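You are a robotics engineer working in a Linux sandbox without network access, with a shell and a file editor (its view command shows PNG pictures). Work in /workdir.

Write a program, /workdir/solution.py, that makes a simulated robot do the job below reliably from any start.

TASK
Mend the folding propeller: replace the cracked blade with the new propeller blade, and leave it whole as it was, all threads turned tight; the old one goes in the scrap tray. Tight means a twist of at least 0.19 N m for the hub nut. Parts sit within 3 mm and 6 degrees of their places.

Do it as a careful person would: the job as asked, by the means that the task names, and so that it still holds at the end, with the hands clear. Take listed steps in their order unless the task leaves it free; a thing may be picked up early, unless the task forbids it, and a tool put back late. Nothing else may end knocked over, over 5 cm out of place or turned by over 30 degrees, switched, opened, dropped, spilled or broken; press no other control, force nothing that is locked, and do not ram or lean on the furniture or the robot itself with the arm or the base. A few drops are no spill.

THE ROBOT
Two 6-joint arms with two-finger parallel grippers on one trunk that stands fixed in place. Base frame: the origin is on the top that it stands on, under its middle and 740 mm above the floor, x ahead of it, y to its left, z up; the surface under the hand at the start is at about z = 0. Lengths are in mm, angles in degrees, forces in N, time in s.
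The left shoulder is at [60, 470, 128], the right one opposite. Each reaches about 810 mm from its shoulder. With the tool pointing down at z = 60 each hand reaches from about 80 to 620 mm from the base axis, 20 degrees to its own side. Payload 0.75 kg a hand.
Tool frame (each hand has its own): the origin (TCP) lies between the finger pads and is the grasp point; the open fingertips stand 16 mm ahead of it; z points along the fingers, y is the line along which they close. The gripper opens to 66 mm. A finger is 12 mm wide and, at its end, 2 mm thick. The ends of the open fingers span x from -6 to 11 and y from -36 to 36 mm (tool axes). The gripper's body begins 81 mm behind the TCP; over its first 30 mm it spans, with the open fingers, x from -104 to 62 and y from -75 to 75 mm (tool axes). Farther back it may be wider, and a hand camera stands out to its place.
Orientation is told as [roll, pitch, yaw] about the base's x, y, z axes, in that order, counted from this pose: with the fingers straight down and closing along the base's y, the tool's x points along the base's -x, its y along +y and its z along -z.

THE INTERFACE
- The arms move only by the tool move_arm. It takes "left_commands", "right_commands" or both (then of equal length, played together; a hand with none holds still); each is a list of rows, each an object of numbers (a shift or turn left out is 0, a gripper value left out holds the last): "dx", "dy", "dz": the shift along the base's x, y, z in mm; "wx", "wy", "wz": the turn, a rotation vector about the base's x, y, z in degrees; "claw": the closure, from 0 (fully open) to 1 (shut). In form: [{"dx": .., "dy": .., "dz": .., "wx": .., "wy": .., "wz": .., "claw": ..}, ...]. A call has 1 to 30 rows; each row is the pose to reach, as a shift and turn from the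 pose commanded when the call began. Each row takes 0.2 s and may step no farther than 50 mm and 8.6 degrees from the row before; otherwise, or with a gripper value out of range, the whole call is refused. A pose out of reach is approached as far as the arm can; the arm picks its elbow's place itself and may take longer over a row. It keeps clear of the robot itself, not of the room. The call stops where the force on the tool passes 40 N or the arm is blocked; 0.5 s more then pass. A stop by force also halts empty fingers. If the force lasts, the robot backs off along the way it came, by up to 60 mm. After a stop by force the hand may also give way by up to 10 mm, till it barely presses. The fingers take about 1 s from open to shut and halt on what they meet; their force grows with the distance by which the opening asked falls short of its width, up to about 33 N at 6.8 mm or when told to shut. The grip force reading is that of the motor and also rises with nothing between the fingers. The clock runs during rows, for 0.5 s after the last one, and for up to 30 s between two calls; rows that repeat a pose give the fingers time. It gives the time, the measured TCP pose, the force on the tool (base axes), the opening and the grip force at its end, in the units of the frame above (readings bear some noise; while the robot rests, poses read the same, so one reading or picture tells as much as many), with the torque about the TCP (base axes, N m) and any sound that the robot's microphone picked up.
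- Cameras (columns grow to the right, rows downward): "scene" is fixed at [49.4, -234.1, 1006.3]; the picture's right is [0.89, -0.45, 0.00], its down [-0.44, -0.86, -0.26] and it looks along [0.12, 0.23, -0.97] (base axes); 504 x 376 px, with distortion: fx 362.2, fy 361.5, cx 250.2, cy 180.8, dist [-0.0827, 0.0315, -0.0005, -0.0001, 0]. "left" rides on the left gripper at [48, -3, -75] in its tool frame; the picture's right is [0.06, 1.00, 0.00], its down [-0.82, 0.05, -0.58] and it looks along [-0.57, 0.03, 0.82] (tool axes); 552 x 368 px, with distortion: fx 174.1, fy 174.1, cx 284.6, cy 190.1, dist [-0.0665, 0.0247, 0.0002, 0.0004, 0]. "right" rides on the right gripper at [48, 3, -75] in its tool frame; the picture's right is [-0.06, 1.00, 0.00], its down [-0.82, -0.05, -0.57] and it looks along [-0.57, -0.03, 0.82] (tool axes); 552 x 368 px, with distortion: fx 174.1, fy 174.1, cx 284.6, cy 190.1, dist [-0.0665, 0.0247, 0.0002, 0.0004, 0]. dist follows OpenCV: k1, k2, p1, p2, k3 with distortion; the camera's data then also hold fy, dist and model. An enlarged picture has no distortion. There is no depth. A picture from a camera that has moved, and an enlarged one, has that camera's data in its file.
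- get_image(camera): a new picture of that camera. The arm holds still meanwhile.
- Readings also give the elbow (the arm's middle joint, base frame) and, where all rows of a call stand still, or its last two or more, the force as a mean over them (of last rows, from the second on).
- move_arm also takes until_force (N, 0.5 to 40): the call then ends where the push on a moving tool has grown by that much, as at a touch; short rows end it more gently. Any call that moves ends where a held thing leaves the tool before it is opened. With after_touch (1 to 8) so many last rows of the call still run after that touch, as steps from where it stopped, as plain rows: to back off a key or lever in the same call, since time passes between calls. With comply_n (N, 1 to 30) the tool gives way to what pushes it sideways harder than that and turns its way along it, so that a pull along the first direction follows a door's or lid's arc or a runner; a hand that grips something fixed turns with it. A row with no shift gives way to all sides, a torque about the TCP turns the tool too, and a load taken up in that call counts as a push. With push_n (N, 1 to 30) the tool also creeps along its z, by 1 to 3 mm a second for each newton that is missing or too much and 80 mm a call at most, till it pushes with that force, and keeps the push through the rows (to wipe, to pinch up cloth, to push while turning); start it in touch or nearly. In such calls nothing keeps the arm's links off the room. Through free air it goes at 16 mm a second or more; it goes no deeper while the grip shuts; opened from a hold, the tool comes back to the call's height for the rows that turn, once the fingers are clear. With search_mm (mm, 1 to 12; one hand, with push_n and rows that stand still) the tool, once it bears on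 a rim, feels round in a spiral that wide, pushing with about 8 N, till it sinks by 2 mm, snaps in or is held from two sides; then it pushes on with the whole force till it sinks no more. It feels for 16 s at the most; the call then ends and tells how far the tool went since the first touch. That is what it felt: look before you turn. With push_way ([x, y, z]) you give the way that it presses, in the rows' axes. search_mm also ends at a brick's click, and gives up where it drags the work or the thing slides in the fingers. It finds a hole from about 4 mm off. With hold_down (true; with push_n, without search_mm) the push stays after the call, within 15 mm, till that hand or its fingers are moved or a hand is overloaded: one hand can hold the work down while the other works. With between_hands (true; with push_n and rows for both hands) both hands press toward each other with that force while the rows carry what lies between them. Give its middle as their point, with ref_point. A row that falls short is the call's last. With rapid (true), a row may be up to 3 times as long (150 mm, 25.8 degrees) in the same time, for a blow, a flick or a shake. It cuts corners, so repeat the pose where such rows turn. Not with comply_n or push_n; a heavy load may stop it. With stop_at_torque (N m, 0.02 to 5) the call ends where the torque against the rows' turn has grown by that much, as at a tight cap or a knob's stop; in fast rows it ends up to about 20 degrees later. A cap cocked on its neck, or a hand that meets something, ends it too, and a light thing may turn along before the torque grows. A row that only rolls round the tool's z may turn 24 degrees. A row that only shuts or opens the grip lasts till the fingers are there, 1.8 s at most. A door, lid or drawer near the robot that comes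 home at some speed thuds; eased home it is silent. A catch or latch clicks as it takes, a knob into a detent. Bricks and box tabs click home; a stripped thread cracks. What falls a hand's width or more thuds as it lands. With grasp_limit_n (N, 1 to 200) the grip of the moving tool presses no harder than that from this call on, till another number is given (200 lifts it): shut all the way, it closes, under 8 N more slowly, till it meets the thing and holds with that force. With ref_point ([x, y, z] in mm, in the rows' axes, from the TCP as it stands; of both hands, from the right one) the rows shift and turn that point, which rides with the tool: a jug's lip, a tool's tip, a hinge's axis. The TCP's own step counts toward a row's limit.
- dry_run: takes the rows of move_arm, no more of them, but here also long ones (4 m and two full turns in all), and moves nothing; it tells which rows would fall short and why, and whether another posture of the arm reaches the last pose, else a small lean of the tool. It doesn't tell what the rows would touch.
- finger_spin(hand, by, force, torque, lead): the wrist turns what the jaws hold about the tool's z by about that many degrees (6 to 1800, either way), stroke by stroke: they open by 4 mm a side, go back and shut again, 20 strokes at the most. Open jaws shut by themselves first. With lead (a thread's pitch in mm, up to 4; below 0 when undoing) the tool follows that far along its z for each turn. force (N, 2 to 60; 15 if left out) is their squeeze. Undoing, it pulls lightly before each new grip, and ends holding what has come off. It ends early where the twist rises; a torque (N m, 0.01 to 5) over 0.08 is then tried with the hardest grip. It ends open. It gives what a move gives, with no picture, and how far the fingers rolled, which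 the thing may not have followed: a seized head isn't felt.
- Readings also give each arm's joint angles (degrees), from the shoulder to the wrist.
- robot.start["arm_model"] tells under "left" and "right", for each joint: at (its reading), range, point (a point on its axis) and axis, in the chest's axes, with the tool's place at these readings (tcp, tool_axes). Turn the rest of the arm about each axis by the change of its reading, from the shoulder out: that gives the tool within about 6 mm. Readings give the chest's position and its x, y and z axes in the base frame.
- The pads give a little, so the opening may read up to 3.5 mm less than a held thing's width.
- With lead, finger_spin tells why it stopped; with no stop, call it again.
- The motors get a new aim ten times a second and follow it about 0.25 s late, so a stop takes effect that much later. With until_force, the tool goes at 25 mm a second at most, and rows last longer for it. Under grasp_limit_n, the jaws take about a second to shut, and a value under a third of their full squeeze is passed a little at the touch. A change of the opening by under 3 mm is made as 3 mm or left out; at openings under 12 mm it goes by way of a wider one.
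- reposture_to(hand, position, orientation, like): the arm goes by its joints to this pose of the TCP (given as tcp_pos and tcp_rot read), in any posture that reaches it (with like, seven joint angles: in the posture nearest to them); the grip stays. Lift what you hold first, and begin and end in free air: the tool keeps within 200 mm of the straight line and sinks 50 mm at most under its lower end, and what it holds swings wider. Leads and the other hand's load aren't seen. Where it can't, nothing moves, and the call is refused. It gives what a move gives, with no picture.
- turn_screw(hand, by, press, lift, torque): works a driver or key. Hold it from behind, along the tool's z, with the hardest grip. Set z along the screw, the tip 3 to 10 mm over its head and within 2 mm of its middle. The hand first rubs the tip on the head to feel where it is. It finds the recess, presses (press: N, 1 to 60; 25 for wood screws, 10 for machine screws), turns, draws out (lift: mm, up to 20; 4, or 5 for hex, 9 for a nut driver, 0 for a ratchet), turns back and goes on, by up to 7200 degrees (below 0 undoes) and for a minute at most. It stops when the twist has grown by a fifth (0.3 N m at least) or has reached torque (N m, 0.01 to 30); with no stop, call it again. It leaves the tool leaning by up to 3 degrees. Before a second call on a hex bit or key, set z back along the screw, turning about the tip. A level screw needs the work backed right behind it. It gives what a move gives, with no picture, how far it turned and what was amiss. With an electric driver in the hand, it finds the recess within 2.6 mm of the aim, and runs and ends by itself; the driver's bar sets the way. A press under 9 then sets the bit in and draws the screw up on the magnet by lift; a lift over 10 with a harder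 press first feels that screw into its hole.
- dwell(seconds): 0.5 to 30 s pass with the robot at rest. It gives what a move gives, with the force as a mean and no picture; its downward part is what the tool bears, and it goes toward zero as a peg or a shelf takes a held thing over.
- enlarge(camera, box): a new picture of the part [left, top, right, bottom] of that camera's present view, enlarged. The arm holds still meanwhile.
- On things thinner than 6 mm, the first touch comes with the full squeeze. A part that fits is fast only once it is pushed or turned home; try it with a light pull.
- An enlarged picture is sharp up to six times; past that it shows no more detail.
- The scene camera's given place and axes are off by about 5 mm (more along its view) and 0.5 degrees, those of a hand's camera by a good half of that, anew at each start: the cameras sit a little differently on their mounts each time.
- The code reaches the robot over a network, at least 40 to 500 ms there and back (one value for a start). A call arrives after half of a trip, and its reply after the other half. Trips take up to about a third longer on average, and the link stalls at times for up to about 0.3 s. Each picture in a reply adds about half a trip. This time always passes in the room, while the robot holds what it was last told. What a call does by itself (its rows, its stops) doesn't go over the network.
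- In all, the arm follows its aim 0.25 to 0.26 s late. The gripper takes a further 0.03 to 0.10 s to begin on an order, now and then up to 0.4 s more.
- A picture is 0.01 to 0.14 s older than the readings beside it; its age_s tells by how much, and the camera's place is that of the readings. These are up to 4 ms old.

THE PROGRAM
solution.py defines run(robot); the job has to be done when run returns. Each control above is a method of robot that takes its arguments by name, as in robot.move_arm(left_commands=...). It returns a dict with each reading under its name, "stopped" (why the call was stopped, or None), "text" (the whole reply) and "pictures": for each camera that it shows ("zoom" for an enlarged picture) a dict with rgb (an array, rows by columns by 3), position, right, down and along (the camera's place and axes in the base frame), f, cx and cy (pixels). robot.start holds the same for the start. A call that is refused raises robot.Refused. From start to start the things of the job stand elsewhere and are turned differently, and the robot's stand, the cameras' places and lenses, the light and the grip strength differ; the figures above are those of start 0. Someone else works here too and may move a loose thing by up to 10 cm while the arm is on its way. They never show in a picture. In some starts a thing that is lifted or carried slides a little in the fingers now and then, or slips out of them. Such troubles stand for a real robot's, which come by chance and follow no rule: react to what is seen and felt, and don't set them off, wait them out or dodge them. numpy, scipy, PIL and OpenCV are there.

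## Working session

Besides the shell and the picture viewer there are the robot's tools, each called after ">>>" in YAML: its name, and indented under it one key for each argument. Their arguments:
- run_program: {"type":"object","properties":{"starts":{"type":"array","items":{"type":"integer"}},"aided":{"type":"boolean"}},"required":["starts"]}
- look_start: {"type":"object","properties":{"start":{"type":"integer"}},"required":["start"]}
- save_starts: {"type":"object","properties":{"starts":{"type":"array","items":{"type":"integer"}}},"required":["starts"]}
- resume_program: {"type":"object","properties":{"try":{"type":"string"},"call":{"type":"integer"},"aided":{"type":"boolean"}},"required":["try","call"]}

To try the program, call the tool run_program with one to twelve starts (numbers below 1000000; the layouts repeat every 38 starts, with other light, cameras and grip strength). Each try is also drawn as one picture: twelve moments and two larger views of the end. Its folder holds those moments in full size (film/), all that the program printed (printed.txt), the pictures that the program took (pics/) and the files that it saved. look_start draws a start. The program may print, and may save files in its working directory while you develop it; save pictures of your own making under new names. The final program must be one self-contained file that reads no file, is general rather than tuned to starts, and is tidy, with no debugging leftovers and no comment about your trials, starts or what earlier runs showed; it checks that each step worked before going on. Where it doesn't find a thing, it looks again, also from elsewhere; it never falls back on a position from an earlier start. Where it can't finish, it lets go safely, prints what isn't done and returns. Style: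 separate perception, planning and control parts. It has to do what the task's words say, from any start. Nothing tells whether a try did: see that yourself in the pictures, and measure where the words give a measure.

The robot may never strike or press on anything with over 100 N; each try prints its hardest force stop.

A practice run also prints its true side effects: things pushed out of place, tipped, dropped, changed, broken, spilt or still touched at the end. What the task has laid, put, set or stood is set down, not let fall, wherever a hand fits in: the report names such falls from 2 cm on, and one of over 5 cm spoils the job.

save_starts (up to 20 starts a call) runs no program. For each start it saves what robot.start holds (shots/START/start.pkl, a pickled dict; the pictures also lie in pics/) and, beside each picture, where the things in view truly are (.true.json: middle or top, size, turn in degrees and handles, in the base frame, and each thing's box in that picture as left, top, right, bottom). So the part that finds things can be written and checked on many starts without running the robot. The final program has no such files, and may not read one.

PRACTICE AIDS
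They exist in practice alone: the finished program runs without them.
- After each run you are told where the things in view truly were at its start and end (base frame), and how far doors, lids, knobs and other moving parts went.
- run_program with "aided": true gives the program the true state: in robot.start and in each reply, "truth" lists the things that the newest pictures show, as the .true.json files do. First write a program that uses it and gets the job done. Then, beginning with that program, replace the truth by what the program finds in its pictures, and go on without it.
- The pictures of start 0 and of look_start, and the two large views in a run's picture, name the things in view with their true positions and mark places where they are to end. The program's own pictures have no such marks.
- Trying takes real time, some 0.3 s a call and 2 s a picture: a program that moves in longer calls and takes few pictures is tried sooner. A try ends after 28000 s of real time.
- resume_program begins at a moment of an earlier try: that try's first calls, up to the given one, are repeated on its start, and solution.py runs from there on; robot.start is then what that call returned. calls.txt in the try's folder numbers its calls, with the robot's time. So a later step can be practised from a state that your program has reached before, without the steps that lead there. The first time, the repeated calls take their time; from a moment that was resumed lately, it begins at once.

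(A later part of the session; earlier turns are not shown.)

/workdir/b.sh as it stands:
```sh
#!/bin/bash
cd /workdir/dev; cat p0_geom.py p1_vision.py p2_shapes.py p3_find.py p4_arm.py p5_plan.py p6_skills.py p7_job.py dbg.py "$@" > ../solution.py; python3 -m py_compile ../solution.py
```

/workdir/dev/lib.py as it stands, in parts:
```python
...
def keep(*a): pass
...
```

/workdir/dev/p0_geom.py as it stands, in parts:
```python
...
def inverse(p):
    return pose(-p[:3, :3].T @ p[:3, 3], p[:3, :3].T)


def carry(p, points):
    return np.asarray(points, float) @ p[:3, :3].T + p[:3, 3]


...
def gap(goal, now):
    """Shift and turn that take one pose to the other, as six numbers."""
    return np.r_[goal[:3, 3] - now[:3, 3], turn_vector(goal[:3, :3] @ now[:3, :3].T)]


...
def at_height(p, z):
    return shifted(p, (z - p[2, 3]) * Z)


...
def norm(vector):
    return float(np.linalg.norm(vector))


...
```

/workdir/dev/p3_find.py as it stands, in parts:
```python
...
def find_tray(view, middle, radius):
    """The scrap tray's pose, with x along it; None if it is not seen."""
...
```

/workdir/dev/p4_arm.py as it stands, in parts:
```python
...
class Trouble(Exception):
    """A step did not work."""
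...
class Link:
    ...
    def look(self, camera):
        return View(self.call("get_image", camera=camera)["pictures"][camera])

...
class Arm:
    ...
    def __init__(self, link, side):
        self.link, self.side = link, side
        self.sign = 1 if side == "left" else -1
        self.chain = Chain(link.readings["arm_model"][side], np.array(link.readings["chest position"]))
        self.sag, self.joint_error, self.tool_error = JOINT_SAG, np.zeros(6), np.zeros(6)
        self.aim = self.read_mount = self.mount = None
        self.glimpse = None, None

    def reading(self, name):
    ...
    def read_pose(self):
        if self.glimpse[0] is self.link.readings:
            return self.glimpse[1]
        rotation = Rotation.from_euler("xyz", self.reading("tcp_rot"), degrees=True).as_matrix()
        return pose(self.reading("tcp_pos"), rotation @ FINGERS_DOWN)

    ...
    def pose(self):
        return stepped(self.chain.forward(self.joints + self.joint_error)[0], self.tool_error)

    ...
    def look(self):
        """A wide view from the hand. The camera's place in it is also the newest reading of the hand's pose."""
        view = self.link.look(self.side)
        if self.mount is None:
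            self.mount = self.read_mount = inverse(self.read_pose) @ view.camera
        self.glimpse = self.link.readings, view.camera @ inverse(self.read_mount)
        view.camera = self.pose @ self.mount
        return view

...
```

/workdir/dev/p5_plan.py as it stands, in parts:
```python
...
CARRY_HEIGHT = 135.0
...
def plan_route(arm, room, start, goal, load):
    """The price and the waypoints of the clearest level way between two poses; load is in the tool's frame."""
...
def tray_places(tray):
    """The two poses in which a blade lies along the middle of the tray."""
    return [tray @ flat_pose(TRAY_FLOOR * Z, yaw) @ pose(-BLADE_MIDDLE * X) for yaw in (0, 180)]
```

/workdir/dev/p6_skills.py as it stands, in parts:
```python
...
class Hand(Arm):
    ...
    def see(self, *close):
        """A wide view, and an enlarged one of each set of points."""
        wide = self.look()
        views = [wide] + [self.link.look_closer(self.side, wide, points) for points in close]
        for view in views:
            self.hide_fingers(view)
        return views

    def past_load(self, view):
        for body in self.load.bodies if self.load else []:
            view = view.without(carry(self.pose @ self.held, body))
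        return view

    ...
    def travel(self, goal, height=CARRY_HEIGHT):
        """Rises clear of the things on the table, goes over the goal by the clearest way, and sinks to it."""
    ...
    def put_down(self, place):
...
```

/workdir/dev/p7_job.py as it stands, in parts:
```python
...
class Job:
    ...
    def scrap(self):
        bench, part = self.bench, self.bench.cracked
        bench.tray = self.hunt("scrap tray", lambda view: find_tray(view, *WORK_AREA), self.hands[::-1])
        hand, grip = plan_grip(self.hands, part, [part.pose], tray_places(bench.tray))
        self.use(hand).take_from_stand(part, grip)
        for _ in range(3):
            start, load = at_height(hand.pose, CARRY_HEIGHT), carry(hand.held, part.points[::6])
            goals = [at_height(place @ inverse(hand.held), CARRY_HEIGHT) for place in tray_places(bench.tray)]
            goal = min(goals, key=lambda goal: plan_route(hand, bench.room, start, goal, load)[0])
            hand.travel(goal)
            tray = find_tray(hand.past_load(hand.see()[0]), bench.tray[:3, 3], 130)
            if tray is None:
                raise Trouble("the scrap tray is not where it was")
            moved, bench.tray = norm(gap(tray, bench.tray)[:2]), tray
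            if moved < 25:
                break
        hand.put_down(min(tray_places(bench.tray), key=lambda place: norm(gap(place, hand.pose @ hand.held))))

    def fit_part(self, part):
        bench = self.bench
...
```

```bash
cd /workdir; ls runs | tail -8; cat runs/018_start8/log.txt | cut -c1-200 | head -230
```

```text
015_start3
016_start3
017_start3
017_start34
018_start28
018_start3
018_start34
018_start8
#0 ===== survey 0.00
#11 find stand 0.40 [110.  207.5  45.    0.    0.    0. ]
#13 find stand 0.47 [127.5   2.5  45.    0.    0.    0. ]
#13 scene fit [109.32  -1.55   0.71   0.21  -0.12  -0.04] 0.24
#17 mount [ 1.02 -0.75  0.09 -0.17 -0.31  0.3 ] 0.65 210
#17 find stand 0.70 [97.5 32.5 45.   0.   0.   2. ]
#17 bearing [23.63 -8.69 -0.07 -4.74 -1.84 -0.87] 0.67 669 [0.09 0.16 0.29 0.16 0.17 0.05]
#17 bearing [-0.01  0.03  0.01 -0.01 -0.    0.  ] 0.68 670 [0.09 0.15 0.3  0.16 0.17 0.05]
#18 blemish 0 0.00
#19 blemish 1 0.12
#23 mount [ 0.63  2.39  1.14 -0.21 -0.35  0.04] 0.59 188
#23 find stand 0.56 [117.5  -2.5  45.    0.    0.   -2. ]
#23 bearing [14.97  4.84  1.9   0.16  3.02  2.18] 0.64 621 [0.09 0.16 0.32 0.18 0.17 0.05]
#23 bearing [ 0.02  0.    0.   -0.    0.01  0.  ] 0.64 621 [0.09 0.16 0.32 0.18 0.17 0.05]
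#24 blemish 0 0.00
#25 blemish 1 0.26
#25 ===== spinner off 40.10
#28 bearing [-3.75  0.43 -0.2  -0.09 -0.2  -0.03] 0.67 555 [0.07 0.16 0.29 0.17 0.13 0.05]
#31 bearing [-0.35  0.4  -0.22 -0.23  0.03  0.03] 0.62 760 [0.04 0.09 0.12 0.12 0.06 0.04]
#41 heard: pop
#41 shut on spinner left [129.59   0.98  90.15   0.35   0.12 -90.22] F [-0.6, 11.0, -0.2] T [-0.31, -0.1, -0.01] w 35.10 g 32.80 t 60.00
#42 lifted left [128.76  -0.18 117.74   0.1    0.11 -90.34] F [-0.3, -2.6, -6.9] T [-0.31, -0.07, -0.01] w 35.10 g 33.20 t 63.00
#44 load spinner [ 0.41 -0.01 28.53  0.13  0.09 -0.22] [-1.05 -0.01  0.39 -0.22  0.21  0.  ] 0.53 132 [0.08 0.05 0.49 0.23 0.74 1.75]
#44 bearing [ 0.03 -0.32  0.39  0.11 -0.06 -0.13] 0.87 678 [0.04 0.1  0.14 0.13 0.07 0.04]
#44 parking spinner [ 90. 180.   0.   0.   0. -90.] 10.06
#47 load spinner [ 0.33  0.01 28.95  0.2   0.62 -0.22] [-0.07  0.02  0.41  0.07  0.53  0.  ] 0.83 198 [0.05 0.04 0.18 0.12 0.34 1.64]
#49 down left [218.13 183.26  28.02   0.42  -0.84 -90.06] F [2.5, -3.6, 18.5] T [0.4, 0.4, 0.05] w 35.10 g 33.00 t 72.40
#52 ===== nut off 76.70
#56 bearing [-0.08  0.1  -0.48 -0.07  0.01  0.09] 0.76 932 [0.04 0.09 0.1  0.12 0.05 0.04]
#59 bearing [ 0.25 -0.34  0.02  0.06  0.05 -0.03] 0.67 776 [0.03 0.09 0.09 0.11 0.05 0.03]
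#59 seat hub nut 62.00 [-0.05  0.04  0.   -0.14  0.12 -0.  ] 0.45 165
#59 nut at 62.00 [ 1.34 -1.51  0.44 -0.56 -0.18 -0.09]
#64 strokes left [127.6    2.42  83.6    0.09  -0.44 -89.29] F [0.2, 3.5, -0.7] T [-0.31, 0.02, 0.03] w 35.20 g 0.10 t 98.50
#66 bearing [-0.12 -0.06  0.39  0.03  0.02 -0.01] 0.64 698 [0.04 0.09 0.1  0.12 0.05 0.04]
#66 seat hub nut 63.00 [-0.08 -0.03 -0.22 -0.15  0.18 -0.  ] 0.42 152
#66 nut at 62.78 [ 2.34 -2.09 -1.76  0.27  0.02 -0.23]
#69 strokes left [127.03   1.04  82.7    0.07  -0.21 -89.31] F [0.3, -9.1, 1.2] T [0.12, 0.03, 0.02] w 35.60 g 0.10 t 109.40
#71 bearing [ 0.26  0.27 -0.11 -0.04 -0.01 -0.01] 0.66 715 [0.04 0.09 0.09 0.11 0.05 0.04]
#71 seat hub nut 63.78 [-0.08  0.   -0.06 -0.2   0.19 -0.  ] 0.43 154
#71 nut at 63.71 [ 2.75 -0.81  0.52  0.24  0.03 -0.27]
#75 strokes left [127.36   1.72  83.49   0.08  -0.04 -89.23] F [1.2, -1.5, -2.9] T [-0.33, 0.03, -0.01] w 35.30 g 0.00 t 121.30
#77 bearing [-0.14  0.03  0.08  0.04 -0.01  0.03] 0.65 710 [0.04 0.09 0.1  0.12 0.05 0.04]
#77 seat hub nut 64.71 [-0.03 -0.03 -0.09 -0.18  0.02 -0.  ] 0.41 145
#77 nut at 64.61 [ 2.64 -1.31  0.46 -0.07  0.03 -0.37]
#81 strokes left [127.1    2.13  83.69  -0.02  -0.02 -89.6 ] F [0.2, -7.5, 2.0] T [0.29, -0.08, 0.0] w 35.40 g 0.00 t 132.90
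#83 bearing [ 0.11 -0.21  0.01 -0.05 -0.01  0.01] 0.66 712 [0.04 0.09 0.09 0.11 0.05 0.04]
#83 seat hub nut 65.61 [-0.06 -0.02 -0.17 -0.22  0.06 -0.  ] 0.42 150
#83 nut at 65.44 [ 2.58 -1.47  1.21  0.08 -0.03  0.02]
#86 strokes left [127.86   2.45  85.08   0.09   0.05 -89.31] F [1.1, -6.6, 0.3] T [0.31, 0.02, -0.04] w 35.20 g 0.00 t 143.70
#88 bearing [-0.12 -0.04 -0.07  0.05  0.02 -0.  ] 0.66 719 [0.04 0.09 0.1  0.11 0.05 0.04]
#88 seat hub nut 66.43 [-0.03 -0.08 -0.12 -0.18  0.03 -0.  ] 0.42 154
#88 nut at 66.31 [ 2.03 -1.72  0.85 -0.1   0.08 -0.24]
#92 strokes left [127.12   2.79  85.12  -0.03   0.09 -89.41] F [0.3, -7.2, 0.8] T [0.29, 0.03, 0.03] w 35.20 g 0.10 t 155.80
#94 bearing [ 0.2   0.27 -0.11 -0.01 -0.01 -0.01] 0.65 705 [0.04 0.09 0.1  0.11 0.05 0.04]
#94 seat hub nut 67.30 [-0.06 -0.04 -0.02 -0.18  0.13 -0.  ] 0.40 142
#94 nut at 67.28 [ 2.9  -2.28  1.45 -0.1  -0.05 -0.14]
#98 strokes left [127.17   1.66  88.69   0.07  -0.1  -89.14] F [0.1, -2.9, -0.4] T [-0.03, 0.04, 0.01] w 35.10 g 0.10 t 167.90
#100 bearing [ 0.1  -0.22  0.03  0.03 -0.02  0.02] 0.66 725 [0.04 0.09 0.1  0.12 0.05 0.04]
#100 seat hub nut 68.27 [-0.07 -0.04 -0.09 -0.1   0.02 -0.  ] 0.38 132
#100 nut at 68.18 [ 2.99 -0.85 -1.22  0.02  0.02 -0.38]
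#104 strokes left [127.63   1.96  89.33   0.08   0.11 -89.23] F [0.6, 0.0, -1.4] T [-0.06, 0.0, 0.0] w 35.20 g 0.00 t 179.80
#106 bearing [-0.29 -0.02 -0.01  0.02 -0.    0.01] 0.66 724 [0.04 0.09 0.1  0.12 0.05 0.04]
#106 seat hub nut 69.10 [-0.08 -0.01 -0.03 -0.05  0.03 -0.  ] 0.41 146
#106 nut at 69.07 [ 2.62 -1.28 -1.06 -0.17  0.05 -0.31]
#109 strokes left [128.18  -0.23  89.79   0.19  -0.47 -89.2 ] F [0.4, -4.4, -0.9] T [-0.12, 0.09, 0.02] w 35.50 g 0.10 t 190.50
#111 bearing [-0.08  0.07  0.01  0.09  0.   -0.02] 0.66 731 [0.04 0.09 0.1  0.12 0.05 0.04]
#111 seat hub nut 69.10 [-0.15  0.04 -0.09 -0.34  0.19 -0.  ] 0.45 163
#111 nut at 69.01 [ 1.52  0.99 -1.52  0.33  0.21 -0.38]
#113 shut on hub nut left [129.22  -0.27  89.83   0.69  -0.38 -89.61] F [2.1, -8.2, -0.3] T [-0.03, -0.16, 0.01] w 24.10 g 32.90 t 194.30
#114 lifted left [127.31  -1.02 111.04   0.45  -0.58 -89.66] F [0.2, 0.0, -8.2] T [-0.28, -0.14, -0.05] w 24.10 g 32.80 t 196.70
#116 load hub nut [ 0.97 -0.18 20.7   0.64  0.91  0.4 ] [-1.94 -0.18 -0.08 -0.05  0.53  0.01] 0.34 88 [0.6  0.2  0.73 0.77 0.95 0.43]
#116 bearing [-0.   -0.22  0.39  0.    0.02 -0.05] 0.87 780 [0.04 0.11 0.12 0.16 0.06 0.05]
#116 parking hub nut [150. 240.   0.   0.   0. -90.] 14.15
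#119 load hub nut [ 1.19 -0.01 20.32  0.46  1.03  0.4 ] [ 0.21  0.17 -0.38 -0.19  0.12  0.  ] 0.87 229 [0.22 0.07 0.26 0.3  0.39 0.15]
#121 down left [278.3  241.3   21.14   0.58  -1.18 -89.92] F [1.7, -1.2, 22.1] T [0.4, 0.33, -0.01] w 24.10 g 33.00 t 206.70
#124 ===== bar off 210.70
#127 bearing [ 0.15  0.36  0.01 -0.11 -0.02  0.07] 0.88 731 [0.07 0.15 0.26 0.16 0.11 0.05]
#130 bearing [-0.13  0.18 -0.69 -0.09 -0.02 -0.03] 0.84 995 [0.04 0.09 0.09 0.12 0.05 0.04]
#136 shut on clamp bar left [129.4   -0.76  70.47   0.44  -0.3  -89.82] F [1.1, -3.6, -0.8] T [0.31, 0.04, 0.01] w 23.10 g 32.90 t 227.30
#137 lifted left [129.02  -0.9  106.64   0.16  -0.21 -89.89] F [1.8, -1.2, -8.4] T [-0.3, -0.13, 0.01] w 23.10 g 32.70 t 230.90
#139 load clamp bar [ 1.99 -0.   18.1   0.34  0.61  0.14] [-1.37 -0.    0.66 -0.1   0.31 -0.04] 0.70 222 [0.04 0.07 0.13 0.52 0.31 0.05]
#139 bearing [ 0.01 -0.6   0.53  0.22 -0.05 -0.06] 0.77 353 [0.05 0.13 0.15 0.16 0.1  0.06]
#139 parking clamp bar [-90. 160.   0.   0.   0. -90.] 37.78
#142 load clamp bar [ 1.85  0.05 18.11  0.21 -0.01  0.12] [-0.14  0.05  0.01 -0.13 -0.62 -0.02] 0.83 248 [0.04 0.07 0.1  0.54 0.21 0.05]
#144 down left [ 37.22 160.86  17.85   0.04  -0.02 -90.07] F [-0.4, -2.9, 17.9] T [0.53, -0.23, -0.02] w 23.10 g 33.10 t 241.10
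#147 ===== scrap 245.40
#149 tray 0.77 [222.   0.  20.   0.   0. 104.]
#149 tray fit [229.21  -7.57  -6.38   0.66  -0.47 103.61] 0.67 158
#149 grip cracked blade left [20.5  0.  17.5  0.   0.   0. ] 0.00
#152 bearing [-1.24  0.58 -0.28 -0.12  0.04  0.11] 0.90 458 [0.08 0.13 0.26 0.18 0.15 0.06]
#155 bearing [-0.21  0.07 -0.21 -0.09 -0.07 -0.03] 0.88 662 [0.04 0.07 0.08 0.11 0.07 0.04]
#161 shut on cracked blade left [129.84 -44.24  62.83  -0.26  -0.5  -90.02] F [1.1, -7.6, 0.1] T [0.15, -0.06, 0.04] w 16.40 g 33.20 t 269.80
#162 lifted left [129.94 -44.22  82.07  -0.08  -0.6  -90.04] F [0.0, 0.3, -7.7] T [-0.32, 0.07, 0.05] w 16.40 g 32.40 t 272.30
#164 load cracked blade [19.4   0.01 18.49 -0.7  -0.04 -0.08] [-1.5   0.01  0.83 -0.44 -0.54 -0.06] 0.69 202 [0.07 0.05 0.21 0.49 0.46 0.16]
#164 bearing [-0.04 -0.37  0.6  -0.1   0.1  -0.05] 0.99 560 [0.04 0.11 0.07 0.18 0.07 0.04]
#166 tray 0.46 [245.21  12.43  20.     0.     0.   108.  ]
#166 tray fit [240.26  10.77  -0.84   0.08  -0.2  103.37] 0.83 86
#169 load cracked blade [19.57  0.06 17.9  -0.73  0.22 -0.06] [ 0.17  0.05 -0.59 -0.03  0.26  0.02] 0.67 195 [0.04 0.03 0.13 0.31 0.61 0.61]
#171 down left [229.53  66.67  22.83  -0.63  -0.62 -76.41] F [3.4, -1.2, 13.8] T [0.38, 0.12, 0.04] w 16.40 g 32.50 t 283.80
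#174 ===== blade on 287.90
#176 find new blade [0.72, 0.72, 0.46]
#176    fit [ 25.58 276.07  22.54   0.96   0.07  17.07] 0.77 189
#176    fit [ 167.89  322.75   23.45   -0.92    0.16 -161.18] 0.47 117
#176    fit [ 168.2   322.87   23.38   -0.91    0.19 -161.1 ] 0.47 117
#176    fit [ 25.57 276.08  22.56   0.96   0.07  17.07] 0.76 188
#179 find new blade [0.93, 0.93, 0.92, 0.91, 0.54, 0.47]
#179    fit [ 30.73 282.41  21.8    0.1   -0.7   17.64] 0.96 236
#179    fit [ 30.33 281.53  19.23  -0.08  -2.03  18.02] 0.94 233
#179    fit [ 173.55  325.63   21.61   -0.46    0.24 -163.53] 0.57 148
#179    fit [ 172.61  324.88   12.55    1.04   -1.48 -162.86] 0.44 115
#179    fit [ 173.58  325.63   21.67   -0.47    0.25 -163.54] 0.57 149
#179    fit [ 172.83  324.94   13.46    1.11   -1.58 -163.  ] 0.46 120
#179    fit [ 30.73 282.41  21.79   0.1   -0.71  17.64] 0.96 236
#179    fit [ 30.33 281.53  19.23  -0.08  -2.03  18.02] 0.94 233
#179 grip new blade left [20.5  0.  17.5  0.   0.   0. ] 0.00
#182 find new blade [0.92, 0.9, 0.89, 0.88, 0.54, 0.44]
#182    fit [ 32.24 278.29  21.91  -0.22  -0.03  17.41] 1.00 261
#182    fit [ 32.07 278.27  23.5   -0.32   0.53  17.4 ] 1.00 261
#182    fit [ 179.36  324.79    9.84    0.01   -1.12 -162.91] 0.37 97
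#182    fit [ 171.19  321.47   19.28   -0.11   -1.35 -162.91] 0.38 100
#182    fit [ 179.36  324.77    9.85    0.     -1.13 -162.92] 0.37 97
#182    fit [ 173.12  320.48   18.46   -0.4    -1.28 -163.97] 0.45 118
#182    fit [ 32.24 278.29  21.91  -0.22  -0.03  17.41] 1.00 261
#182    fit [ 32.07 278.27  23.51  -0.32   0.54  17.39] 1.00 261
#186 close new blade [ 32.98 279.3   23.56  -0.46   0.56  17.32] [ 0.74  1.01  1.65 -0.41  0.49 -0.09] 0.99 366 [0.04 0.03 0.21 0.32 0.15 0.05]
#193 shut on new blade left [ 52.92 286.36  41.5   -0.56   0.57  17.26] F [-0.6, -0.2, -0.9] T [-0.27, 0.07, 0.01] w 17.20 g 32.60 t 326.00
#196 load new blade [21.13 -0.15 18.13 -0.15 -0.16 -0.37] [ 0.17 -0.15 -0.03 -0.05 -0.14 -0.31] 0.95 279 [0.03 0.03 0.13 0.29 0.09 0.05]
#199 load new blade [21.08 -0.25 18.48 -0.2  -0.5  -0.58] [-0.05 -0.1   0.35 -0.06 -0.34 -0.22] 0.70 207 [0.05 0.04 0.19 0.44 0.41 0.14]
#199 bearing [-0.05  0.38 -0.67  0.09 -0.06 -0.03] 0.98 568 [0.04 0.15 0.1  0.22 0.08 0.05]
#202 load new blade [21.18 -0.24 18.29 -0.46 -0.41 -0.53] [ 0.1   0.02 -0.19 -0.26  0.09  0.05] 0.61 180 [0.07 0.05 0.21 0.48 0.33 0.11]
#202 bearing [ 0.12 -0.18  0.09  0.01  0.    0.03] 0.98 550 [0.04 0.12 0.07 0.18 0.07 0.04]
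#210 load new blade [21.03 -0.33 18.44  0.44 -0.54 -0.69] [-0.15 -0.09  0.15  0.9  -0.14 -0.15] 0.64 189 [0.07 0.05 0.21 0.48 0.4  0.14]
#210 bearing [-0.17 -0.08  0.43 -0.07 -0.01 -0.02] 0.98 552 [0.04 0.12 0.07 0.19 0.07 0.04]
#210 line up [ 2.47 -1.83 -2.01 -0.2  -1.25  0.05]
#216 load new blade [20.93 -0.41 18.53  1.12 -0.65 -0.77] [-0.1  -0.09  0.08  0.68 -0.11 -0.08] 0.65 192 [0.06 0.05 0.21 0.49 0.39 0.13]
#216 bearing [-0.05  0.07  0.13 -0.04  0.   -0.  ] 0.96 537 [0.04 0.12 0.07 0.18 0.07 0.04]
#216 line up [ 2.57 -1.86  0.1   0.02 -1.05 -0.02]
#220 load new blade [20.88 -0.44 18.56  1.44 -0.72 -0.82] [-0.05 -0.03  0.03  0.32 -0.08 -0.04] 0.62 184 [0.07 0.05 0.22 0.51 0.48 0.17]
#220 bearing [-0.09  0.14 -0.28 -0.03  0.05  0.02] 0.96 537 [0.04 0.12 0.07 0.18 0.07 0.04]
#220 line up [ 2.64 -1.8  -0.24  0.14 -0.73 -0.08]
#228 load new blade [20.92 -0.45 18.29  1.64 -1.75 -1.2 ] [ 0.04 -0.01 -0.26  0.18 -1.03 -0.38] 0.61 180 [0.08 0.05 0.22 0.49 0.86 0.29]
#228 bearing [ 0.5  -0.1   0.21 -0.01  0.02  0.02] 0.95 533 [0.04 0.12 0.07 0.19 0.07 0.04]
#228 line up [ 2.39 -3.05 -0.04  1.05 -0.62 -0.72]
#231 load new blade [21.06 -0.39 17.45  1.09  1.74 -0.73] [ 0.14  0.06 -0.84 -0.49  3.49  0.48] 0.57 167 [0.07 0.05 0.21 0.5  0.53 0.19]
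#231 bearing [-0.12 -0.11 -0.14  0.07 -0.05  0.01] 0.95 533 [0.04 0.11 0.07 0.17 0.07 0.04]
#231 slid left [124.41 -44.3   75.41   1.7    1.84 -91.04] F [-1.4, 21.0, 3.3] T [-0.04, 0.08, 0.06] w 17.20 g 32.80 t 364.60
#231    miss [ 2.57 -0.8  -3.64 -3.55  0.64  0.28]
#237 load new blade [21.13 -0.4  16.71  0.87  3.68 -0.79] [ 0.06 -0.01 -0.75 -0.19  1.95 -0.05] 0.60 176 [0.07 0.05 0.21 0.54 0.58 0.21]
#237 bearing [-0.24 -0.02  0.36 -0.08  0.07 -0.05] 0.97 542 [0.04 0.11 0.07 0.18 0.07 0.04]
#237 line up [ 2.72 -1.95 -1.33 -2.21 -0.53  0.08]
#245 load new blade [21.14 -0.32 16.36  0.37  4.61 -0.69] [ 0.01  0.08 -0.34 -0.49  0.93  0.13] 0.57 165 [0.08 0.05 0.2  0.52 0.78 0.29]
#245 bearing [ 0.19 -0.04 -0.39 -0.    0.08  0.04] 0.97 543 [0.04 0.11 0.07 0.17 0.07 0.04]
#245 line up [ 2.02 -1.56 -0.79 -0.7   0.43  0.22]
#253 load new blade [21.08 -0.31 16.51  0.35  4.73 -0.63] [-0.07  0.01  0.14 -0.02  0.12  0.07] 0.58 170 [0.08 0.06 0.22 0.56 0.65 0.25]
#253 bearing [-0.14 -0.16  0.23 -0.    0.08 -0.02] 0.97 544 [0.04 0.11 0.07 0.17 0.07 0.04]
#253 line up [ 2.43 -0.19 -1.04 -0.16 -0.65 -0.15]
#261 load new blade [21.16 -0.27 16.11  0.07  5.46 -0.61] [ 0.08  0.04 -0.39 -0.27  0.73  0.04] 0.53 155 [0.08 0.05 0.21 0.5  0.92 0.35]
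#261 bearing [ 0.08  0.07 -0.2   0.03 -0.05 -0.01] 0.98 547 [0.04 0.11 0.07 0.17 0.07 0.04]
#261 line up [ 2.02 -2.44  0.16 -0.88 -0.38  0.09]
#264 load new blade [21.04 -0.26 14.13 -0.3  10.19 -0.69] [-0.12  0.01 -1.98 -0.32  4.74 -0.03] 0.58 169 [0.1  0.05 0.23 0.57 1.83 0.9 ]
#264 bearing [ 0.09 -0.12 -0.23 -0.03  0.07  0.  ] 0.96 531 [0.04 0.11 0.06 0.16 0.07 0.04]
#264 slid left [127.47 -42.48  72.07   0.23  -5.71 -90.6 ] F [0.2, -6.9, 4.2] T [0.31, -0.09, 0.01] w 17.10 g 33.00 t 395.50
#264    miss [ 0.02 -0.55 -0.91 -4.48  0.46 -0.11]
#265 deep left [129.91 -42.61  63.03   0.05 -10.4  -90.61] F [1.5, -20.7, -0.5] T [0.32, -0.07, 0.0] w 17.10 g 32.40 t 398.90
#265    miss [-2.36  0.97 -2.33  0.21  0.22 -0.08]
#270 bearing [-0.05  0.    0.34  0.06  0.09 -0.04] 0.94 553 [0.04 0.11 0.08 0.16 0.07 0.04]
#270 seat new blade 45.00 [-0.03  0.03 -0.63 -0.67  0.18 -0.27] 0.65 243
#270 seated 44.37
#270 ===== bar on 402.90
#273 find clamp bar [0.89, 0.62, 0.58]
#273    fit [ 32.65 166.01  -0.59   0.1   -0.21  90.01] 1.00 202
#277 close clamp bar [ 33.39 165.76  -0.73  -0.04   0.11 -90.  ] [ 0.74 -0.25 -0.14 -0.1  -0.06 -0.  ] 0.91 369 [0.09 0.06 0.19 0.4  0.67 0.07]
#281 shut on clamp bar left [ 33.77 161.41  17.11   0.01  -0.12 -89.79] F [-0.7, -2.5, 0.2] T [0.27, -0.03, -0.02] w 23.20 g 33.00 t 420.20
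#284 load clamp bar [ 2.83  0.08 17.7  -0.05  0.3   0.26] [-1.56  0.08 -0.13 -0.1   0.07  0.06] 0.78 249 [0.04 0.07 0.11 0.51 0.23 0.05]
#287 load clamp bar [ 2.93  0.06 17.65 -0.05  0.77  0.27] [ 0.1  -0.03 -0.05 -0.    0.47  0.01] 0.73 233 [0.04 0.06 0.13 0.49 0.29 0.05]
#287 bearing [ 1.24 -0.22  0.05  0.15 -0.36 -0.05] 0.78 339 [0.05 0.15 0.17 0.17 0.11 0.06]
#290 load clamp bar [ 2.92  0.07 17.61 -0.1   0.67  0.29] [-0.01  0.01 -0.04 -0.06 -0.1   0.02] 0.72 230 [0.04 0.06 0.13 0.5  0.29 0.05]
#290 bearing [ 0.31  0.13 -0.17  0.1   0.02  0.03] 0.80 381 [0.05 0.13 0.14 0.17 0.1  0.06]
#298 load clamp bar [ 2.93  0.07 17.7  -0.16  0.87  0.3 ] [ 0.01 -0.    0.09 -0.05  0.2   0.01] 0.78 245 [0.04 0.06 0.12 0.48 0.27 0.05]
#298 bearing [ 0.03 -0.22  0.2   0.05  0.    0.06] 0.79 356 [0.05 0.13 0.14 0.16 0.1  0.06]
#298 line up [ 2.65 -1.35 -0.75 -0.76 -0.07  0.19]
#306 load clamp bar [ 2.9   0.09 17.63 -0.12  0.67  0.3 ] [-0.03  0.02 -0.07  0.03 -0.2  -0.  ] 0.76 230 [0.04 0.07 0.13 0.52 0.3  0.05]
#306 bearing [-0.05 -0.1   0.05 -0.03 -0.06 -0.  ] 0.76 351 [0.05 0.13 0.15 0.16 0.1  0.06]
#306 line up [ 2.08 -3.48 -1.04 -0.93  0.25  0.08]
#314 load clamp bar [ 2.9   0.09 17.66 -0.13  0.74  0.31] [-0.01 -0.    0.03 -0.01  0.06  0.02] 0.78 236 [0.04 0.06 0.12 0.5  0.27 0.05]
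#314 bearing [ 0.01  0.22 -0.16 -0.02 -0.   -0.05] 0.75 353 [0.05 0.13 0.15 0.17 0.1  0.06]
#314 line up [ 2.13 -3.51  1.28 -0.62  0.25  0.03]
#322 load clamp bar [ 2.91  0.09 17.73 -0.21  0.87  0.33] [ 0.01 -0.    0.07 -0.08  0.14  0.01] 0.76 243 [0.04 0.07 0.12 0.51 0.26 0.05]
#322 bearing [-0.21  0.15 -0.04 -0.03  0.11 -0.01] 0.79 358 [0.05 0.13 0.14 0.17 0.1  0.07]
#322 line up [ 3.69 -0.67 -0.24  0.04 -0.11  0.02]
#325 load clamp bar [ 2.92  0.08 17.75 -0.15  0.91  0.3 ] [ 0.01 -0.01  0.02  0.07  0.04 -0.02] 0.76 243 [0.04 0.06 0.11 0.49 0.25 0.05]
#325 bearing [ 0.12 -0.41  0.02  0.13  0.01  0.05] 0.77 360 [0.05 0.13 0.13 0.17 0.1  0.07]
#325 slid left [124.08   0.89 103.09  -0.22  -1.35 -89.67] F [-0.7, -5.7, 19.3] T [0.41, 0.16, 0.12] w 23.10 g 32.80 t 461.60
#325    miss [ 3.42 -0.89 -4.28  0.44 -0.07 -0.02]
#335 load clamp bar [ 2.89  0.08 17.7  -0.13  0.93  0.33] [-0.03 -0.   -0.05  0.02  0.02  0.02] 0.80 247 [0.04 0.06 0.11 0.48 0.25 0.05]
#335 bearing [-0.03  0.13 -0.09 -0.11 -0.05 -0.01] 0.79 369 [0.05 0.13 0.14 0.17 0.1  0.06]
#335 line up [ 1.84 -2.23  1.09 -0.08  0.11  0.57]
#343 load clamp bar [ 2.86  0.05 17.66  0.16  0.8   0.32] [-0.03 -0.03 -0.04  0.28 -0.13 -0.01] 0.75 239 [0.04 0.07 0.12 0.51 0.28 0.05]
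#343 bearing [ 0.26 -0.17  0.09  0.03  0.05 -0.02] 0.79 369 [0.05 0.14 0.14 0.18 0.1  0.06]
#343 line up [ 1.5  -1.52 -1.91  0.21 -0.16 -0.18]
#351 load clamp bar [ 2.85  0.08 17.67 -0.07  0.81  0.34] [-0.01  0.04  0.   -0.23  0.01  0.02] 0.80 242 [0.04 0.07 0.12 0.53 0.26 0.05]
#351 bearing [-0.21 -0.03  0.09  0.03 -0.08  0.03] 0.79 370 [0.05 0.12 0.14 0.15 0.1  0.06]
#351 line up [ 2.16 -2.61  1.84 -0.54 -0.14 -0.01]
#359 load clamp bar [ 2.84  0.06 17.62  0.02  0.72  0.34] [-0.01 -0.02 -0.05  0.1  -0.09 -0.  ] 0.77 240 [0.04 0.07 0.12 0.51 0.27 0.05]
#359 bearing [-0.17  0.34  0.18 -0.03 -0.01 -0.02] 0.78 364 [0.05 0.13 0.15 0.16 0.1  0.06]
#359 line up [ 1.97 -2.29 -1.81 -0.26 -0.1  -0.43]
#362 load clamp bar [ 2.79  0.03 17.51  0.13  0.46  0.36] [-0.05 -0.03 -0.1   0.11 -0.26  0.02] 0.77 234 [0.04 0.07 0.12 0.51 0.28 0.05]
#362 bearing [ 0.18 -0.02 -0.47 -0.03  0.   -0.01] 0.79 371 [0.05 0.12 0.14 0.16 0.1  0.06]
#362 slid left [125.1    2.86 103.11  -0.01  -0.79 -89.64] F [-1.4, 4.0, 15.1] T [0.43, 0.03, 0.07] w 23.10 g 32.90 t 496.40
#362    miss [ 2.38 -2.91 -4.56  0.33 -0.14 -0.  ]
#372 load clamp bar [ 2.83  0.08 17.66 -0.03  0.82  0.32] [ 0.05  0.04  0.15 -0.17  0.36 -0.03] 0.78 238 [0.04 0.06 0.12 0.49 0.27 0.05]
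#372 bearing [-0.24 -0.14  0.09  0.03  0.03  0.01] 0.78 360 [0.05 0.13 0.14 0.16 0.1  0.06]
#372 line up [ 3.62 -1.86 -0.84  0.26  0.35 -0.05]
#380 load clamp bar [ 2.81  0.08 17.65 -0.12  0.74  0.34] [-0.02  0.   -0.01 -0.09 -0.09  0.02] 0.74 236 [0.04 0.06 0.12 0.49 0.27 0.05]
#380 bearing [ 0.23 -0.18  0.25 -0.02  0.04 -0.05] 0.78 367 [0.05 0.14 0.14 0.18 0.1  0.06]
#380 line up [ 2.06 -0.73 -1.16  0.66 -0.22  0.09]
#388 load clamp bar [ 2.82  0.05 17.67 -0.01  0.81  0.34] [ 0.01 -0.03  0.02  0.11  0.08 -0.  ] 0.75 239 [0.04 0.06 0.12 0.5  0.27 0.05]
#388 bearing [ 0.07  0.27 -0.2   0.07  0.01  0.08] 0.78 356 [0.05 0.13 0.14 0.16 0.1  0.06]
#388 line up [ 2.95 -0.55 -0.22  0.35 -0.37 -0.08]
#396 load clamp bar [ 2.79  0.06 17.61 -0.01  0.75  0.35] [-0.03  0.01 -0.06  0.   -0.07  0.01] 0.78 238 [0.04 0.07 0.12 0.52 0.26 0.05]
#396 bearing [ 0.13  0.04 -0.19 -0.12 -0.06 -0.04] 0.78 360 [0.05 0.13 0.14 0.16 0.1  0.06]
#396 line up [ 1.96 -1.95 -0.34  0.11 -0.29 -0.22]
#399 load clamp bar [ 2.8   0.06 17.63 -0.01  0.74  0.34] [ 0.01  0.    0.02 -0.   -0.01 -0.02] 0.78 234 [0.04 0.06 0.12 0.49 0.26 0.05]
#399 bearing [-0.23 -0.38  0.21  0.05  0.04  0.01] 0.79 374 [0.05 0.12 0.14 0.16 0.1  0.06]
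#399 slid left [126.1    2.63 103.08   0.02  -1.06 -89.67] F [0.1, 4.6, 9.9] T [0.21, 0.18, 0.02] w 23.10 g 32.90 t 530.80
#399    miss [ 1.35 -2.6  -4.41  0.32  0.03  0.01]
#405 load clamp bar [ 2.78  0.05 17.64 -0.04  0.66  0.36] [-0.02 -0.01  0.01 -0.03 -0.08  0.02] 0.74 235 [0.04 0.07 0.12 0.52 0.28 0.05]
#405 bearing [0.04 0.38 0.2  0.01 0.   0.01] 0.79 375 [0.05 0.13 0.14 0.18 0.1  0.06]
#405 line up [ 2.81 -2.29 -0.2   0.41  0.48  0.09]
#413 load clamp bar [ 2.8   0.08 17.68 -0.08  0.75  0.34] [ 0.02  0.02  0.04 -0.04  0.09 -0.02] 0.75 239 [0.04 0.06 0.12 0.5  0.26 0.05]
```

```bash
cd /workdir/dev; python3 - <<'EOF'
import re
s=open('p4_arm.py').read()
s=s.replace("""        self.aim = self.read_mount = self.mount = None
        self.glimpse = None, None
""","""        self.aim = self.mount = None
""")
s=s.replace("""        if self.glimpse[0] is self.link.readings:
            return self.glimpse[1]
""","")
s=s.replace('''        """A wide view from the hand. The camera's place in it is also the newest reading of the hand's pose."""
        view = self.link.look(self.side)
        if self.mount is None:
            self.mount = self.read_mount = inverse(self.read_pose) @ view.camera
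        self.glimpse = self.link.readings, view.camera @ inverse(self.read_mount)
''','''        view = self.link.look(self.side)
        if self.mount is None:
            self.mount = inverse(self.read_pose) @ view.camera
''')
open('p4_arm.py','w').write(s)
s=open('p7_job.py').read()
old=s[s.index("        for _ in range(3):\n            start, load"):s.index("        hand.put_down(min(tray_places")]
new='''        for _ in range(3):
            start, load = at_height(hand.pose, CARRY_HEIGHT), carry(hand.held, part.points[::6])
            goals = [at_height(place @ pose(side * Y) @ inverse(hand.held), CARRY_HEIGHT)
                     for place in tray_places(bench.tray) for side in (-60, 60)]
            hand.travel(min(goals, key=lambda goal: plan_route(hand, bench.room, start, goal, load)[0]))
            view = hand.past_load(hand.see()[0])
            keep('trayview', view)  #DBG
            tray = find_tray(view, bench.tray[:3, 3], 130)
            if tray is None:
                raise Trouble("the scrap tray is not where it was")
            moved, bench.tray = norm(gap(tray, bench.tray)[:2]), tray
            if moved < 30:
                break
'''
s=s.replace(old,new)
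open('p7_job.py','w').write(s)
EOF
cd ..; ./b.sh; grep -n "hand.look()" dev/p7_job.py; sed -n 230,330p runs/018_start8/log.txt | grep -v "bearing" | cut -c1-170 | tail -40
```

```text
47:            hand.look()
63:            view = hand.look()
#495 load hub nut [-1.26  0.05 19.69 -0.48 -1.07 -0.31] [-0.54  0.03  0.69 -0.32 -0.71 -0.  ] 0.43 115 [0.53 0.19 0.62 0.71 0.83 0.35]
#504 load hub nut [-1.46  0.13 19.93 -0.75 -1.3  -0.3 ] [-0.19  0.07  0.24 -0.27 -0.22 -0.  ] 0.43 115 [0.5  0.19 0.59 0.73 0.79 0.33]
#504 line up [ 2.48  0.27 -1.77  0.47  0.04  0.05]
#512 load hub nut [-1.66  0.19 20.13 -0.85 -1.63 -0.3 ] [-0.2   0.06  0.2  -0.1  -0.33  0.  ] 0.35 96 [0.5  0.19 0.58 0.77 0.85 0.34]
#512 line up [ 1.06 -1.7   0.57  0.47  0.44  0.04]
#520 load hub nut [-1.93  0.25 20.47 -1.11 -1.91 -0.3 ] [-0.27  0.06  0.34 -0.27 -0.28 -0.  ] 0.39 107 [0.44 0.19 0.51 0.74 0.73 0.31]
#520 line up [ 1.7  -2.13 -1.58  0.14  0.41 -0.25]
#528 load hub nut [-1.72  0.24 20.25 -1.11 -1.68 -0.3 ] [ 0.2  -0.   -0.22  0.    0.23 -0.  ] 0.40 110 [0.46 0.2  0.53 0.75 0.75 0.32]
#528 line up [ 3.25 -0.36 -0.68  0.33 -0.08  0.21]
#531 load hub nut [-1.62  0.26 20.13 -1.28 -1.49 -0.3 ] [ 0.1   0.02 -0.12 -0.17  0.19 -0.01] 0.38 102 [0.48 0.2  0.56 0.75 0.8  0.32]
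#531 slid left [124.65   4.06 105.14  -1.     1.1  -90.58] F [-0.9, 5.4, 9.0] T [-0.32, 0.14, 0.0] w 24.10 g 33.30 t 667.00
#531    miss [ 2.96 -0.33 -3.98  0.39  0.29  0.25]
#541 load hub nut [-1.89  0.29 20.42 -1.3  -1.85 -0.3 ] [-0.27  0.03  0.29 -0.02 -0.35  0.01] 0.39 106 [0.46 0.19 0.53 0.74 0.77 0.31]
#541 line up [ 1.13 -1.94 -0.67  0.65  0.28 -0.14]
#549 load hub nut [-1.89  0.32 20.45 -1.37 -1.84 -0.3 ] [ 0.    0.03  0.03 -0.06  0.01 -0.  ] 0.41 113 [0.43 0.2  0.5  0.75 0.71 0.31]
#549 line up [ 2.36 -1.2  -1.01  0.88 -0.2  -0.15]
#557 load hub nut [-1.86  0.29 20.42 -1.3  -1.82 -0.3 ] [ 0.03 -0.03 -0.04  0.07  0.02  0.  ] 0.39 106 [0.51 0.2  0.6  0.75 0.82 0.32]
#557 line up [ 2.28 -1.56 -0.97  0.04 -0.5  -0.24]
#565 load hub nut [-1.94  0.29 20.49 -1.24 -2.01 -0.29] [-0.08 -0.    0.08  0.05 -0.18  0.01] 0.37 100 [0.47 0.19 0.53 0.74 0.8  0.31]
#565 line up [ 2.13 -2.54  0.67  0.35 -0.56  0.01]
#568 load hub nut [-1.89  0.28 20.45 -1.35 -1.84 -0.3 ] [ 0.05 -0.01 -0.05 -0.1   0.17 -0.01] 0.39 107 [0.51 0.19 0.59 0.76 0.82 0.36]
#568 slid left [125.82   3.67 105.21  -0.87   1.3  -90.29] F [-0.7, 7.4, 6.2] T [0.26, 0.09, 0.02] w 24.10 g 33.10 t 702.80
#568    miss [ 1.72  0.26 -3.72  0.53  0.48 -0.03]
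#578 load hub nut [-1.83  0.33 20.4  -1.47 -1.73 -0.3 ] [ 0.06  0.05 -0.05 -0.12  0.11 -0.01] 0.39 105 [0.44 0.2  0.52 0.75 0.74 0.31]
#578 line up [ 2.35 -1.   -0.75  0.11 -0.24 -0.06]
#586 load hub nut [-1.67  0.19 20.09 -0.99 -1.79 -0.3 ] [ 0.16 -0.14 -0.31  0.48 -0.06  0.02] 0.42 114 [0.48 0.16 0.55 0.62 0.82 0.3 ]
#586 line up [ 2.48 -4.88  1.36 -0.5  -0.79 -0.23]
#594 load hub nut [-1.8   0.24 20.34 -1.02 -1.75 -0.3 ] [-0.13  0.06  0.26 -0.03  0.03 -0.  ] 0.38 104 [0.46 0.2  0.53 0.76 0.76 0.31]
#594 line up [ 2.71 -1.98 -1.58  0.3   0.09  0.08]
#602 load hub nut [-1.91  0.23 20.33 -1.03 -2.1  -0.29] [-0.11 -0.02 -0.02 -0.01 -0.35  0.01] 0.37 101 [0.45 0.16 0.51 0.65 0.77 0.29]
#602 line up [ 2.48 -2.6   2.46  0.57  0.44 -0.08]
#605 load hub nut [-2.07  0.23 20.52 -1.13 -2.35 -0.29] [-0.16  0.01  0.2  -0.1  -0.25  0.  ] 0.32 88 [0.46 0.2  0.52 0.79 0.88 0.37]
#605 slid left [125.57   5.3  105.26  -1.03   1.88 -90.36] F [-3.4, 18.7, 3.5] T [-0.28, -0.02, 0.05] w 24.10 g 32.80 t 738.50
#605    miss [ 2.07 -1.4  -3.68  0.47  0.11  0.03]
#615 load hub nut [-1.81  0.26 20.3  -1.17 -1.86 -0.3 ] [ 0.26  0.03 -0.23 -0.04  0.49 -0.01] 0.41 111 [0.48 0.19 0.56 0.75 0.77 0.33]
#615 line up [ 3.06 -0.88  0.01 -0.45  0.09  0.1 ]
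#621 load hub nut [-1.77  0.29 20.28 -1.29 -1.75 -0.3 ] [ 0.03  0.03 -0.02 -0.12  0.11 -0.01] 0.40 110 [0.44 0.19 0.51 0.74 0.72 0.31]
#621 line up [ 2.55 -2.26  0.37 -0.73 -0.1  -0.15]
#629 load hub nut [-1.8   0.33 20.37 -1.45 -1.69 -0.3 ] [-0.03  0.04  0.09 -0.16  0.07 -0.01] 0.40 109 [0.44 0.19 0.51 0.73 0.73 0.31]
#629 line up [ 1.8  -1.29 -0.14 -0.69 -0.11 -0.09]
```

>>> run_program:
  starts: [3,34,8,28]
  aided: true

```text
start 3: the program ran to its end; ended at 229 s after 143 calls; force stops 0; side effects: blade worn is still touched; picture: runs/019_start3/film.png
truly, at the start (base frame, mm): propeller blade middle [269.0, 372.0, 28.0], turned -5.0 degrees; propeller blade middle [215.0, 153.0, 49.0], turned 90.0 degrees; clamp bar middle [215.0, 50.0, 57.0], turned -90.0 degrees; spinner middle [215.0, 50.0, 85.0], turned -90.0 degrees; cracked blade middle [215.0, -53.0, 49.0], turned -90.0 degrees; scrap tray top [247.0, -273.0, 4.0], turned -72.0 degrees; blade rest middle [267.0, 372.0, 12.0], turned -95.0 degrees; leaflet middle [549.0, 48.0, 133.0], turned -94.0 degrees; scrap tray middle [247.0, -273.0, 14.0], turned -72.0 degrees; parts bin middle [550.0, 390.0, 30.0], turned -90.0 degrees; copper link middle [-20.0, -150.0, 8.0], turned -90.0 degrees; parts bin middle [550.0, 560.0, 30.0], turned -90.0 degrees
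truly, at the end (base frame, mm): propeller blade middle [269.0, 372.0, 28.0], turned -5.0 degrees; propeller blade middle [215.0, 153.0, 49.0], turned 90.0 degrees; clamp bar middle [121.0, -27.0, 5.0], turned -90.0 degrees; hub nut middle [307.0, 48.0, 8.0], turned 29.0 degrees; spinner middle [124.0, 51.0, 23.0], turned -90.0 degrees; cracked blade middle [229.0, -218.0, 120.0], turned -163.0 degrees; scrap tray top [247.0, -273.0, 4.0], turned -72.0 degrees; scrap tray middle [247.0, -273.0, 14.0], turned -72.0 degrees; blade rest middle [267.0, 372.0, 12.0], turned -95.0 degrees; copper link middle [-20.0, -150.0, 8.0], turned -90.0 degrees; parts bin middle [550.0, 390.0, 30.0], turned -90.0 degrees; field case middle [570.0, -380.0, 38.0], turned -90.0 degrees; parts bin middle [550.0, 560.0, 30.0], turned -90.0 degrees; leaflet middle [549.0, 48.0, 133.0], turned -94.0 degrees
Traceback (most recent call last):
  File "solution.py", line 1405, in run
    step()
    ~~~~^^
  File "solution.py", line 1360, in scrap
    raise Trouble("the scrap tray is not where it was")
<run_path>.Trouble: the scrap tray is not where it was

start 34: the program ran to its end; ended at 244 s after 143 calls; force stops 0; side effects: blade worn is still touched; picture: runs/019_start34/film.png
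truly, at the start (base frame, mm): propeller blade middle [241.0, 245.0, 28.0], turned -23.0 degrees; propeller blade middle [215.0, 53.0, 49.0], turned 90.0 degrees; clamp bar middle [215.0, -50.0, 57.0], turned -90.0 degrees; spinner middle [215.0, -50.0, 85.0], turned -90.0 degrees; cracked blade middle [215.0, -153.0, 49.0], turned -90.0 degrees; scrap tray top [297.0, -372.0, 4.0], turned -82.0 degrees; leaflet middle [545.0, -57.0, 133.0], turned -80.0 degrees; blade rest middle [240.0, 245.0, 12.0], turned -113.0 degrees; scrap tray middle [297.0, -372.0, 14.0], turned -82.0 degrees; parts bin middle [550.0, 290.0, 30.0], turned -90.0 degrees; copper link middle [-20.0, -250.0, 8.0], turned -90.0 degrees
truly, at the end (base frame, mm): propeller blade middle [241.0, 245.0, 28.0], turned -23.0 degrees; propeller blade middle [215.0, 53.0, 49.0], turned 90.0 degrees; clamp bar middle [123.0, -131.0, 5.0], turned -90.0 degrees; hub nut middle [125.0, -50.0, 8.0], turned 68.0 degrees; spinner middle [304.0, -53.0, 23.0], turned -90.0 degrees; cracked blade middle [289.0, -323.0, 120.0], turned -173.0 degrees; scrap tray top [297.0, -372.0, 4.0], turned -82.0 degrees; scrap tray middle [297.0, -372.0, 14.0], turned -82.0 degrees; field case middle [570.0, -480.0, 38.0], turned -90.0 degrees; leaflet middle [545.0, -57.0, 133.0], turned -80.0 degrees; blade rest middle [240.0, 245.0, 12.0], turned -113.0 degrees; parts bin middle [550.0, 290.0, 30.0], turned -90.0 degrees; copper link middle [-20.0, -250.0, 8.0], turned -90.0 degrees
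Traceback (most recent call last):
  File "solution.py", line 1405, in run
    step()
    ~~~~^^
  File "solution.py", line 1360, in scrap
    raise Trouble("the scrap tray is not where it was")
<run_path>.Trouble: the scrap tray is not where it was

start 8: the program ran to its end; ended at 581 s after 367 calls; force stops 0; side effects: none; picture: runs/019_start8/film.png
truly, at the start (base frame, mm): propeller blade middle [102.0, 305.0, 28.0], turned 17.0 degrees; propeller blade middle [115.0, 103.0, 49.0], turned 90.0 degrees; clamp bar middle [115.0, 0.0, 57.0], turned -90.0 degrees; spinner middle [115.0, 0.0, 85.0], turned -90.0 degrees; cracked blade middle [115.0, -103.0, 49.0], turned -90.0 degrees; scrap tray top [231.0, 6.0, 4.0], turned -167.0 degrees; field case middle [470.0, -430.0, 38.0], turned -90.0 degrees; parts bin middle [450.0, 340.0, 30.0], turned -90.0 degrees; parts bin middle [450.0, 510.0, 30.0], turned -90.0 degrees; blade rest middle [101.0, 304.0, 12.0], turned -73.0 degrees; leaflet middle [452.0, 7.0, 133.0], turned -81.0 degrees
truly, at the end (base frame, mm): propeller blade middle [115.0, -103.0, 49.0], turned -90.0 degrees; propeller blade middle [115.0, 103.0, 49.0], turned 90.0 degrees; clamp bar middle [115.0, 0.0, 58.0], turned -90.0 degrees; spinner middle [115.0, 0.0, 85.0], turned -90.0 degrees; cracked blade middle [232.0, 2.0, 8.0], turned -77.0 degrees; scrap tray top [231.0, 6.0, 4.0], turned -167.0 degrees; field case middle [470.0, -430.0, 38.0], turned -90.0 degrees; parts bin middle [450.0, 510.0, 30.0], turned -90.0 degrees; parts bin middle [450.0, 340.0, 30.0], turned -90.0 degrees; blade rest middle [101.0, 304.0, 12.0], turned -73.0 degrees

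start 28: the program ran to its end; ended at 209 s after 142 calls; force stops 0; side effects: blade worn is still touched; picture: runs/019_start28/film.png
truly, at the start (base frame, mm): propeller blade middle [263.0, 398.0, 28.0], turned -18.0 degrees; propeller blade middle [215.0, 203.0, 49.0], turned 90.0 degrees; clamp bar middle [215.0, 100.0, 57.0], turned -90.0 degrees; spinner middle [215.0, 100.0, 85.0], turned -90.0 degrees; cracked blade middle [215.0, -3.0, 49.0], turned -90.0 degrees; scrap tray top [195.0, -254.0, 4.0], turned -64.0 degrees; field case middle [570.0, -330.0, 38.0], turned -90.0 degrees; blade rest middle [261.0, 399.0, 12.0], turned -108.0 degrees; scrap tray middle [195.0, -254.0, 14.0], turned -64.0 degrees; leaflet middle [403.0, 84.0, 133.0], turned -85.0 degrees; parts bin middle [550.0, 440.0, 30.0], turned -90.0 degrees; parts bin middle [550.0, 610.0, 30.0], turned -90.0 degrees
truly, at the end (base frame, mm): propeller blade middle [263.0, 398.0, 28.0], turned -18.0 degrees; propeller blade middle [215.0, 203.0, 49.0], turned 90.0 degrees; clamp bar middle [125.0, 181.0, 5.0], turned -90.0 degrees; hub nut middle [125.0, 20.0, 8.0], turned 46.0 degrees; spinner middle [126.0, 101.0, 23.0], turned -90.0 degrees; cracked blade middle [164.0, -201.0, 126.0], turned -156.0 degrees; scrap tray top [195.0, -254.0, 4.0], turned -64.0 degrees; scrap tray middle [195.0, -254.0, 14.0], turned -64.0 degrees; blade rest middle [261.0, 399.0, 12.0], turned -108.0 degrees; copper link middle [-20.0, -100.0, 8.0], turned -90.0 degrees; leaflet middle [403.0, 84.0, 133.0], turned -85.0 degrees; parts bin middle [550.0, 440.0, 30.0], turned -90.0 degrees; parts bin middle [550.0, 610.0, 30.0], turned -90.0 degrees; field case middle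 [570.0, -330.0, 38.0], turned -90.0 degrees
Traceback (most recent call last):
  File "solution.py", line 1405, in run
    step()
    ~~~~^^
  File "solution.py", line 1360, in scrap
    raise Trouble("the scrap tray is not where it was")
<run_path>.Trouble: the scrap tray is not where it was
```

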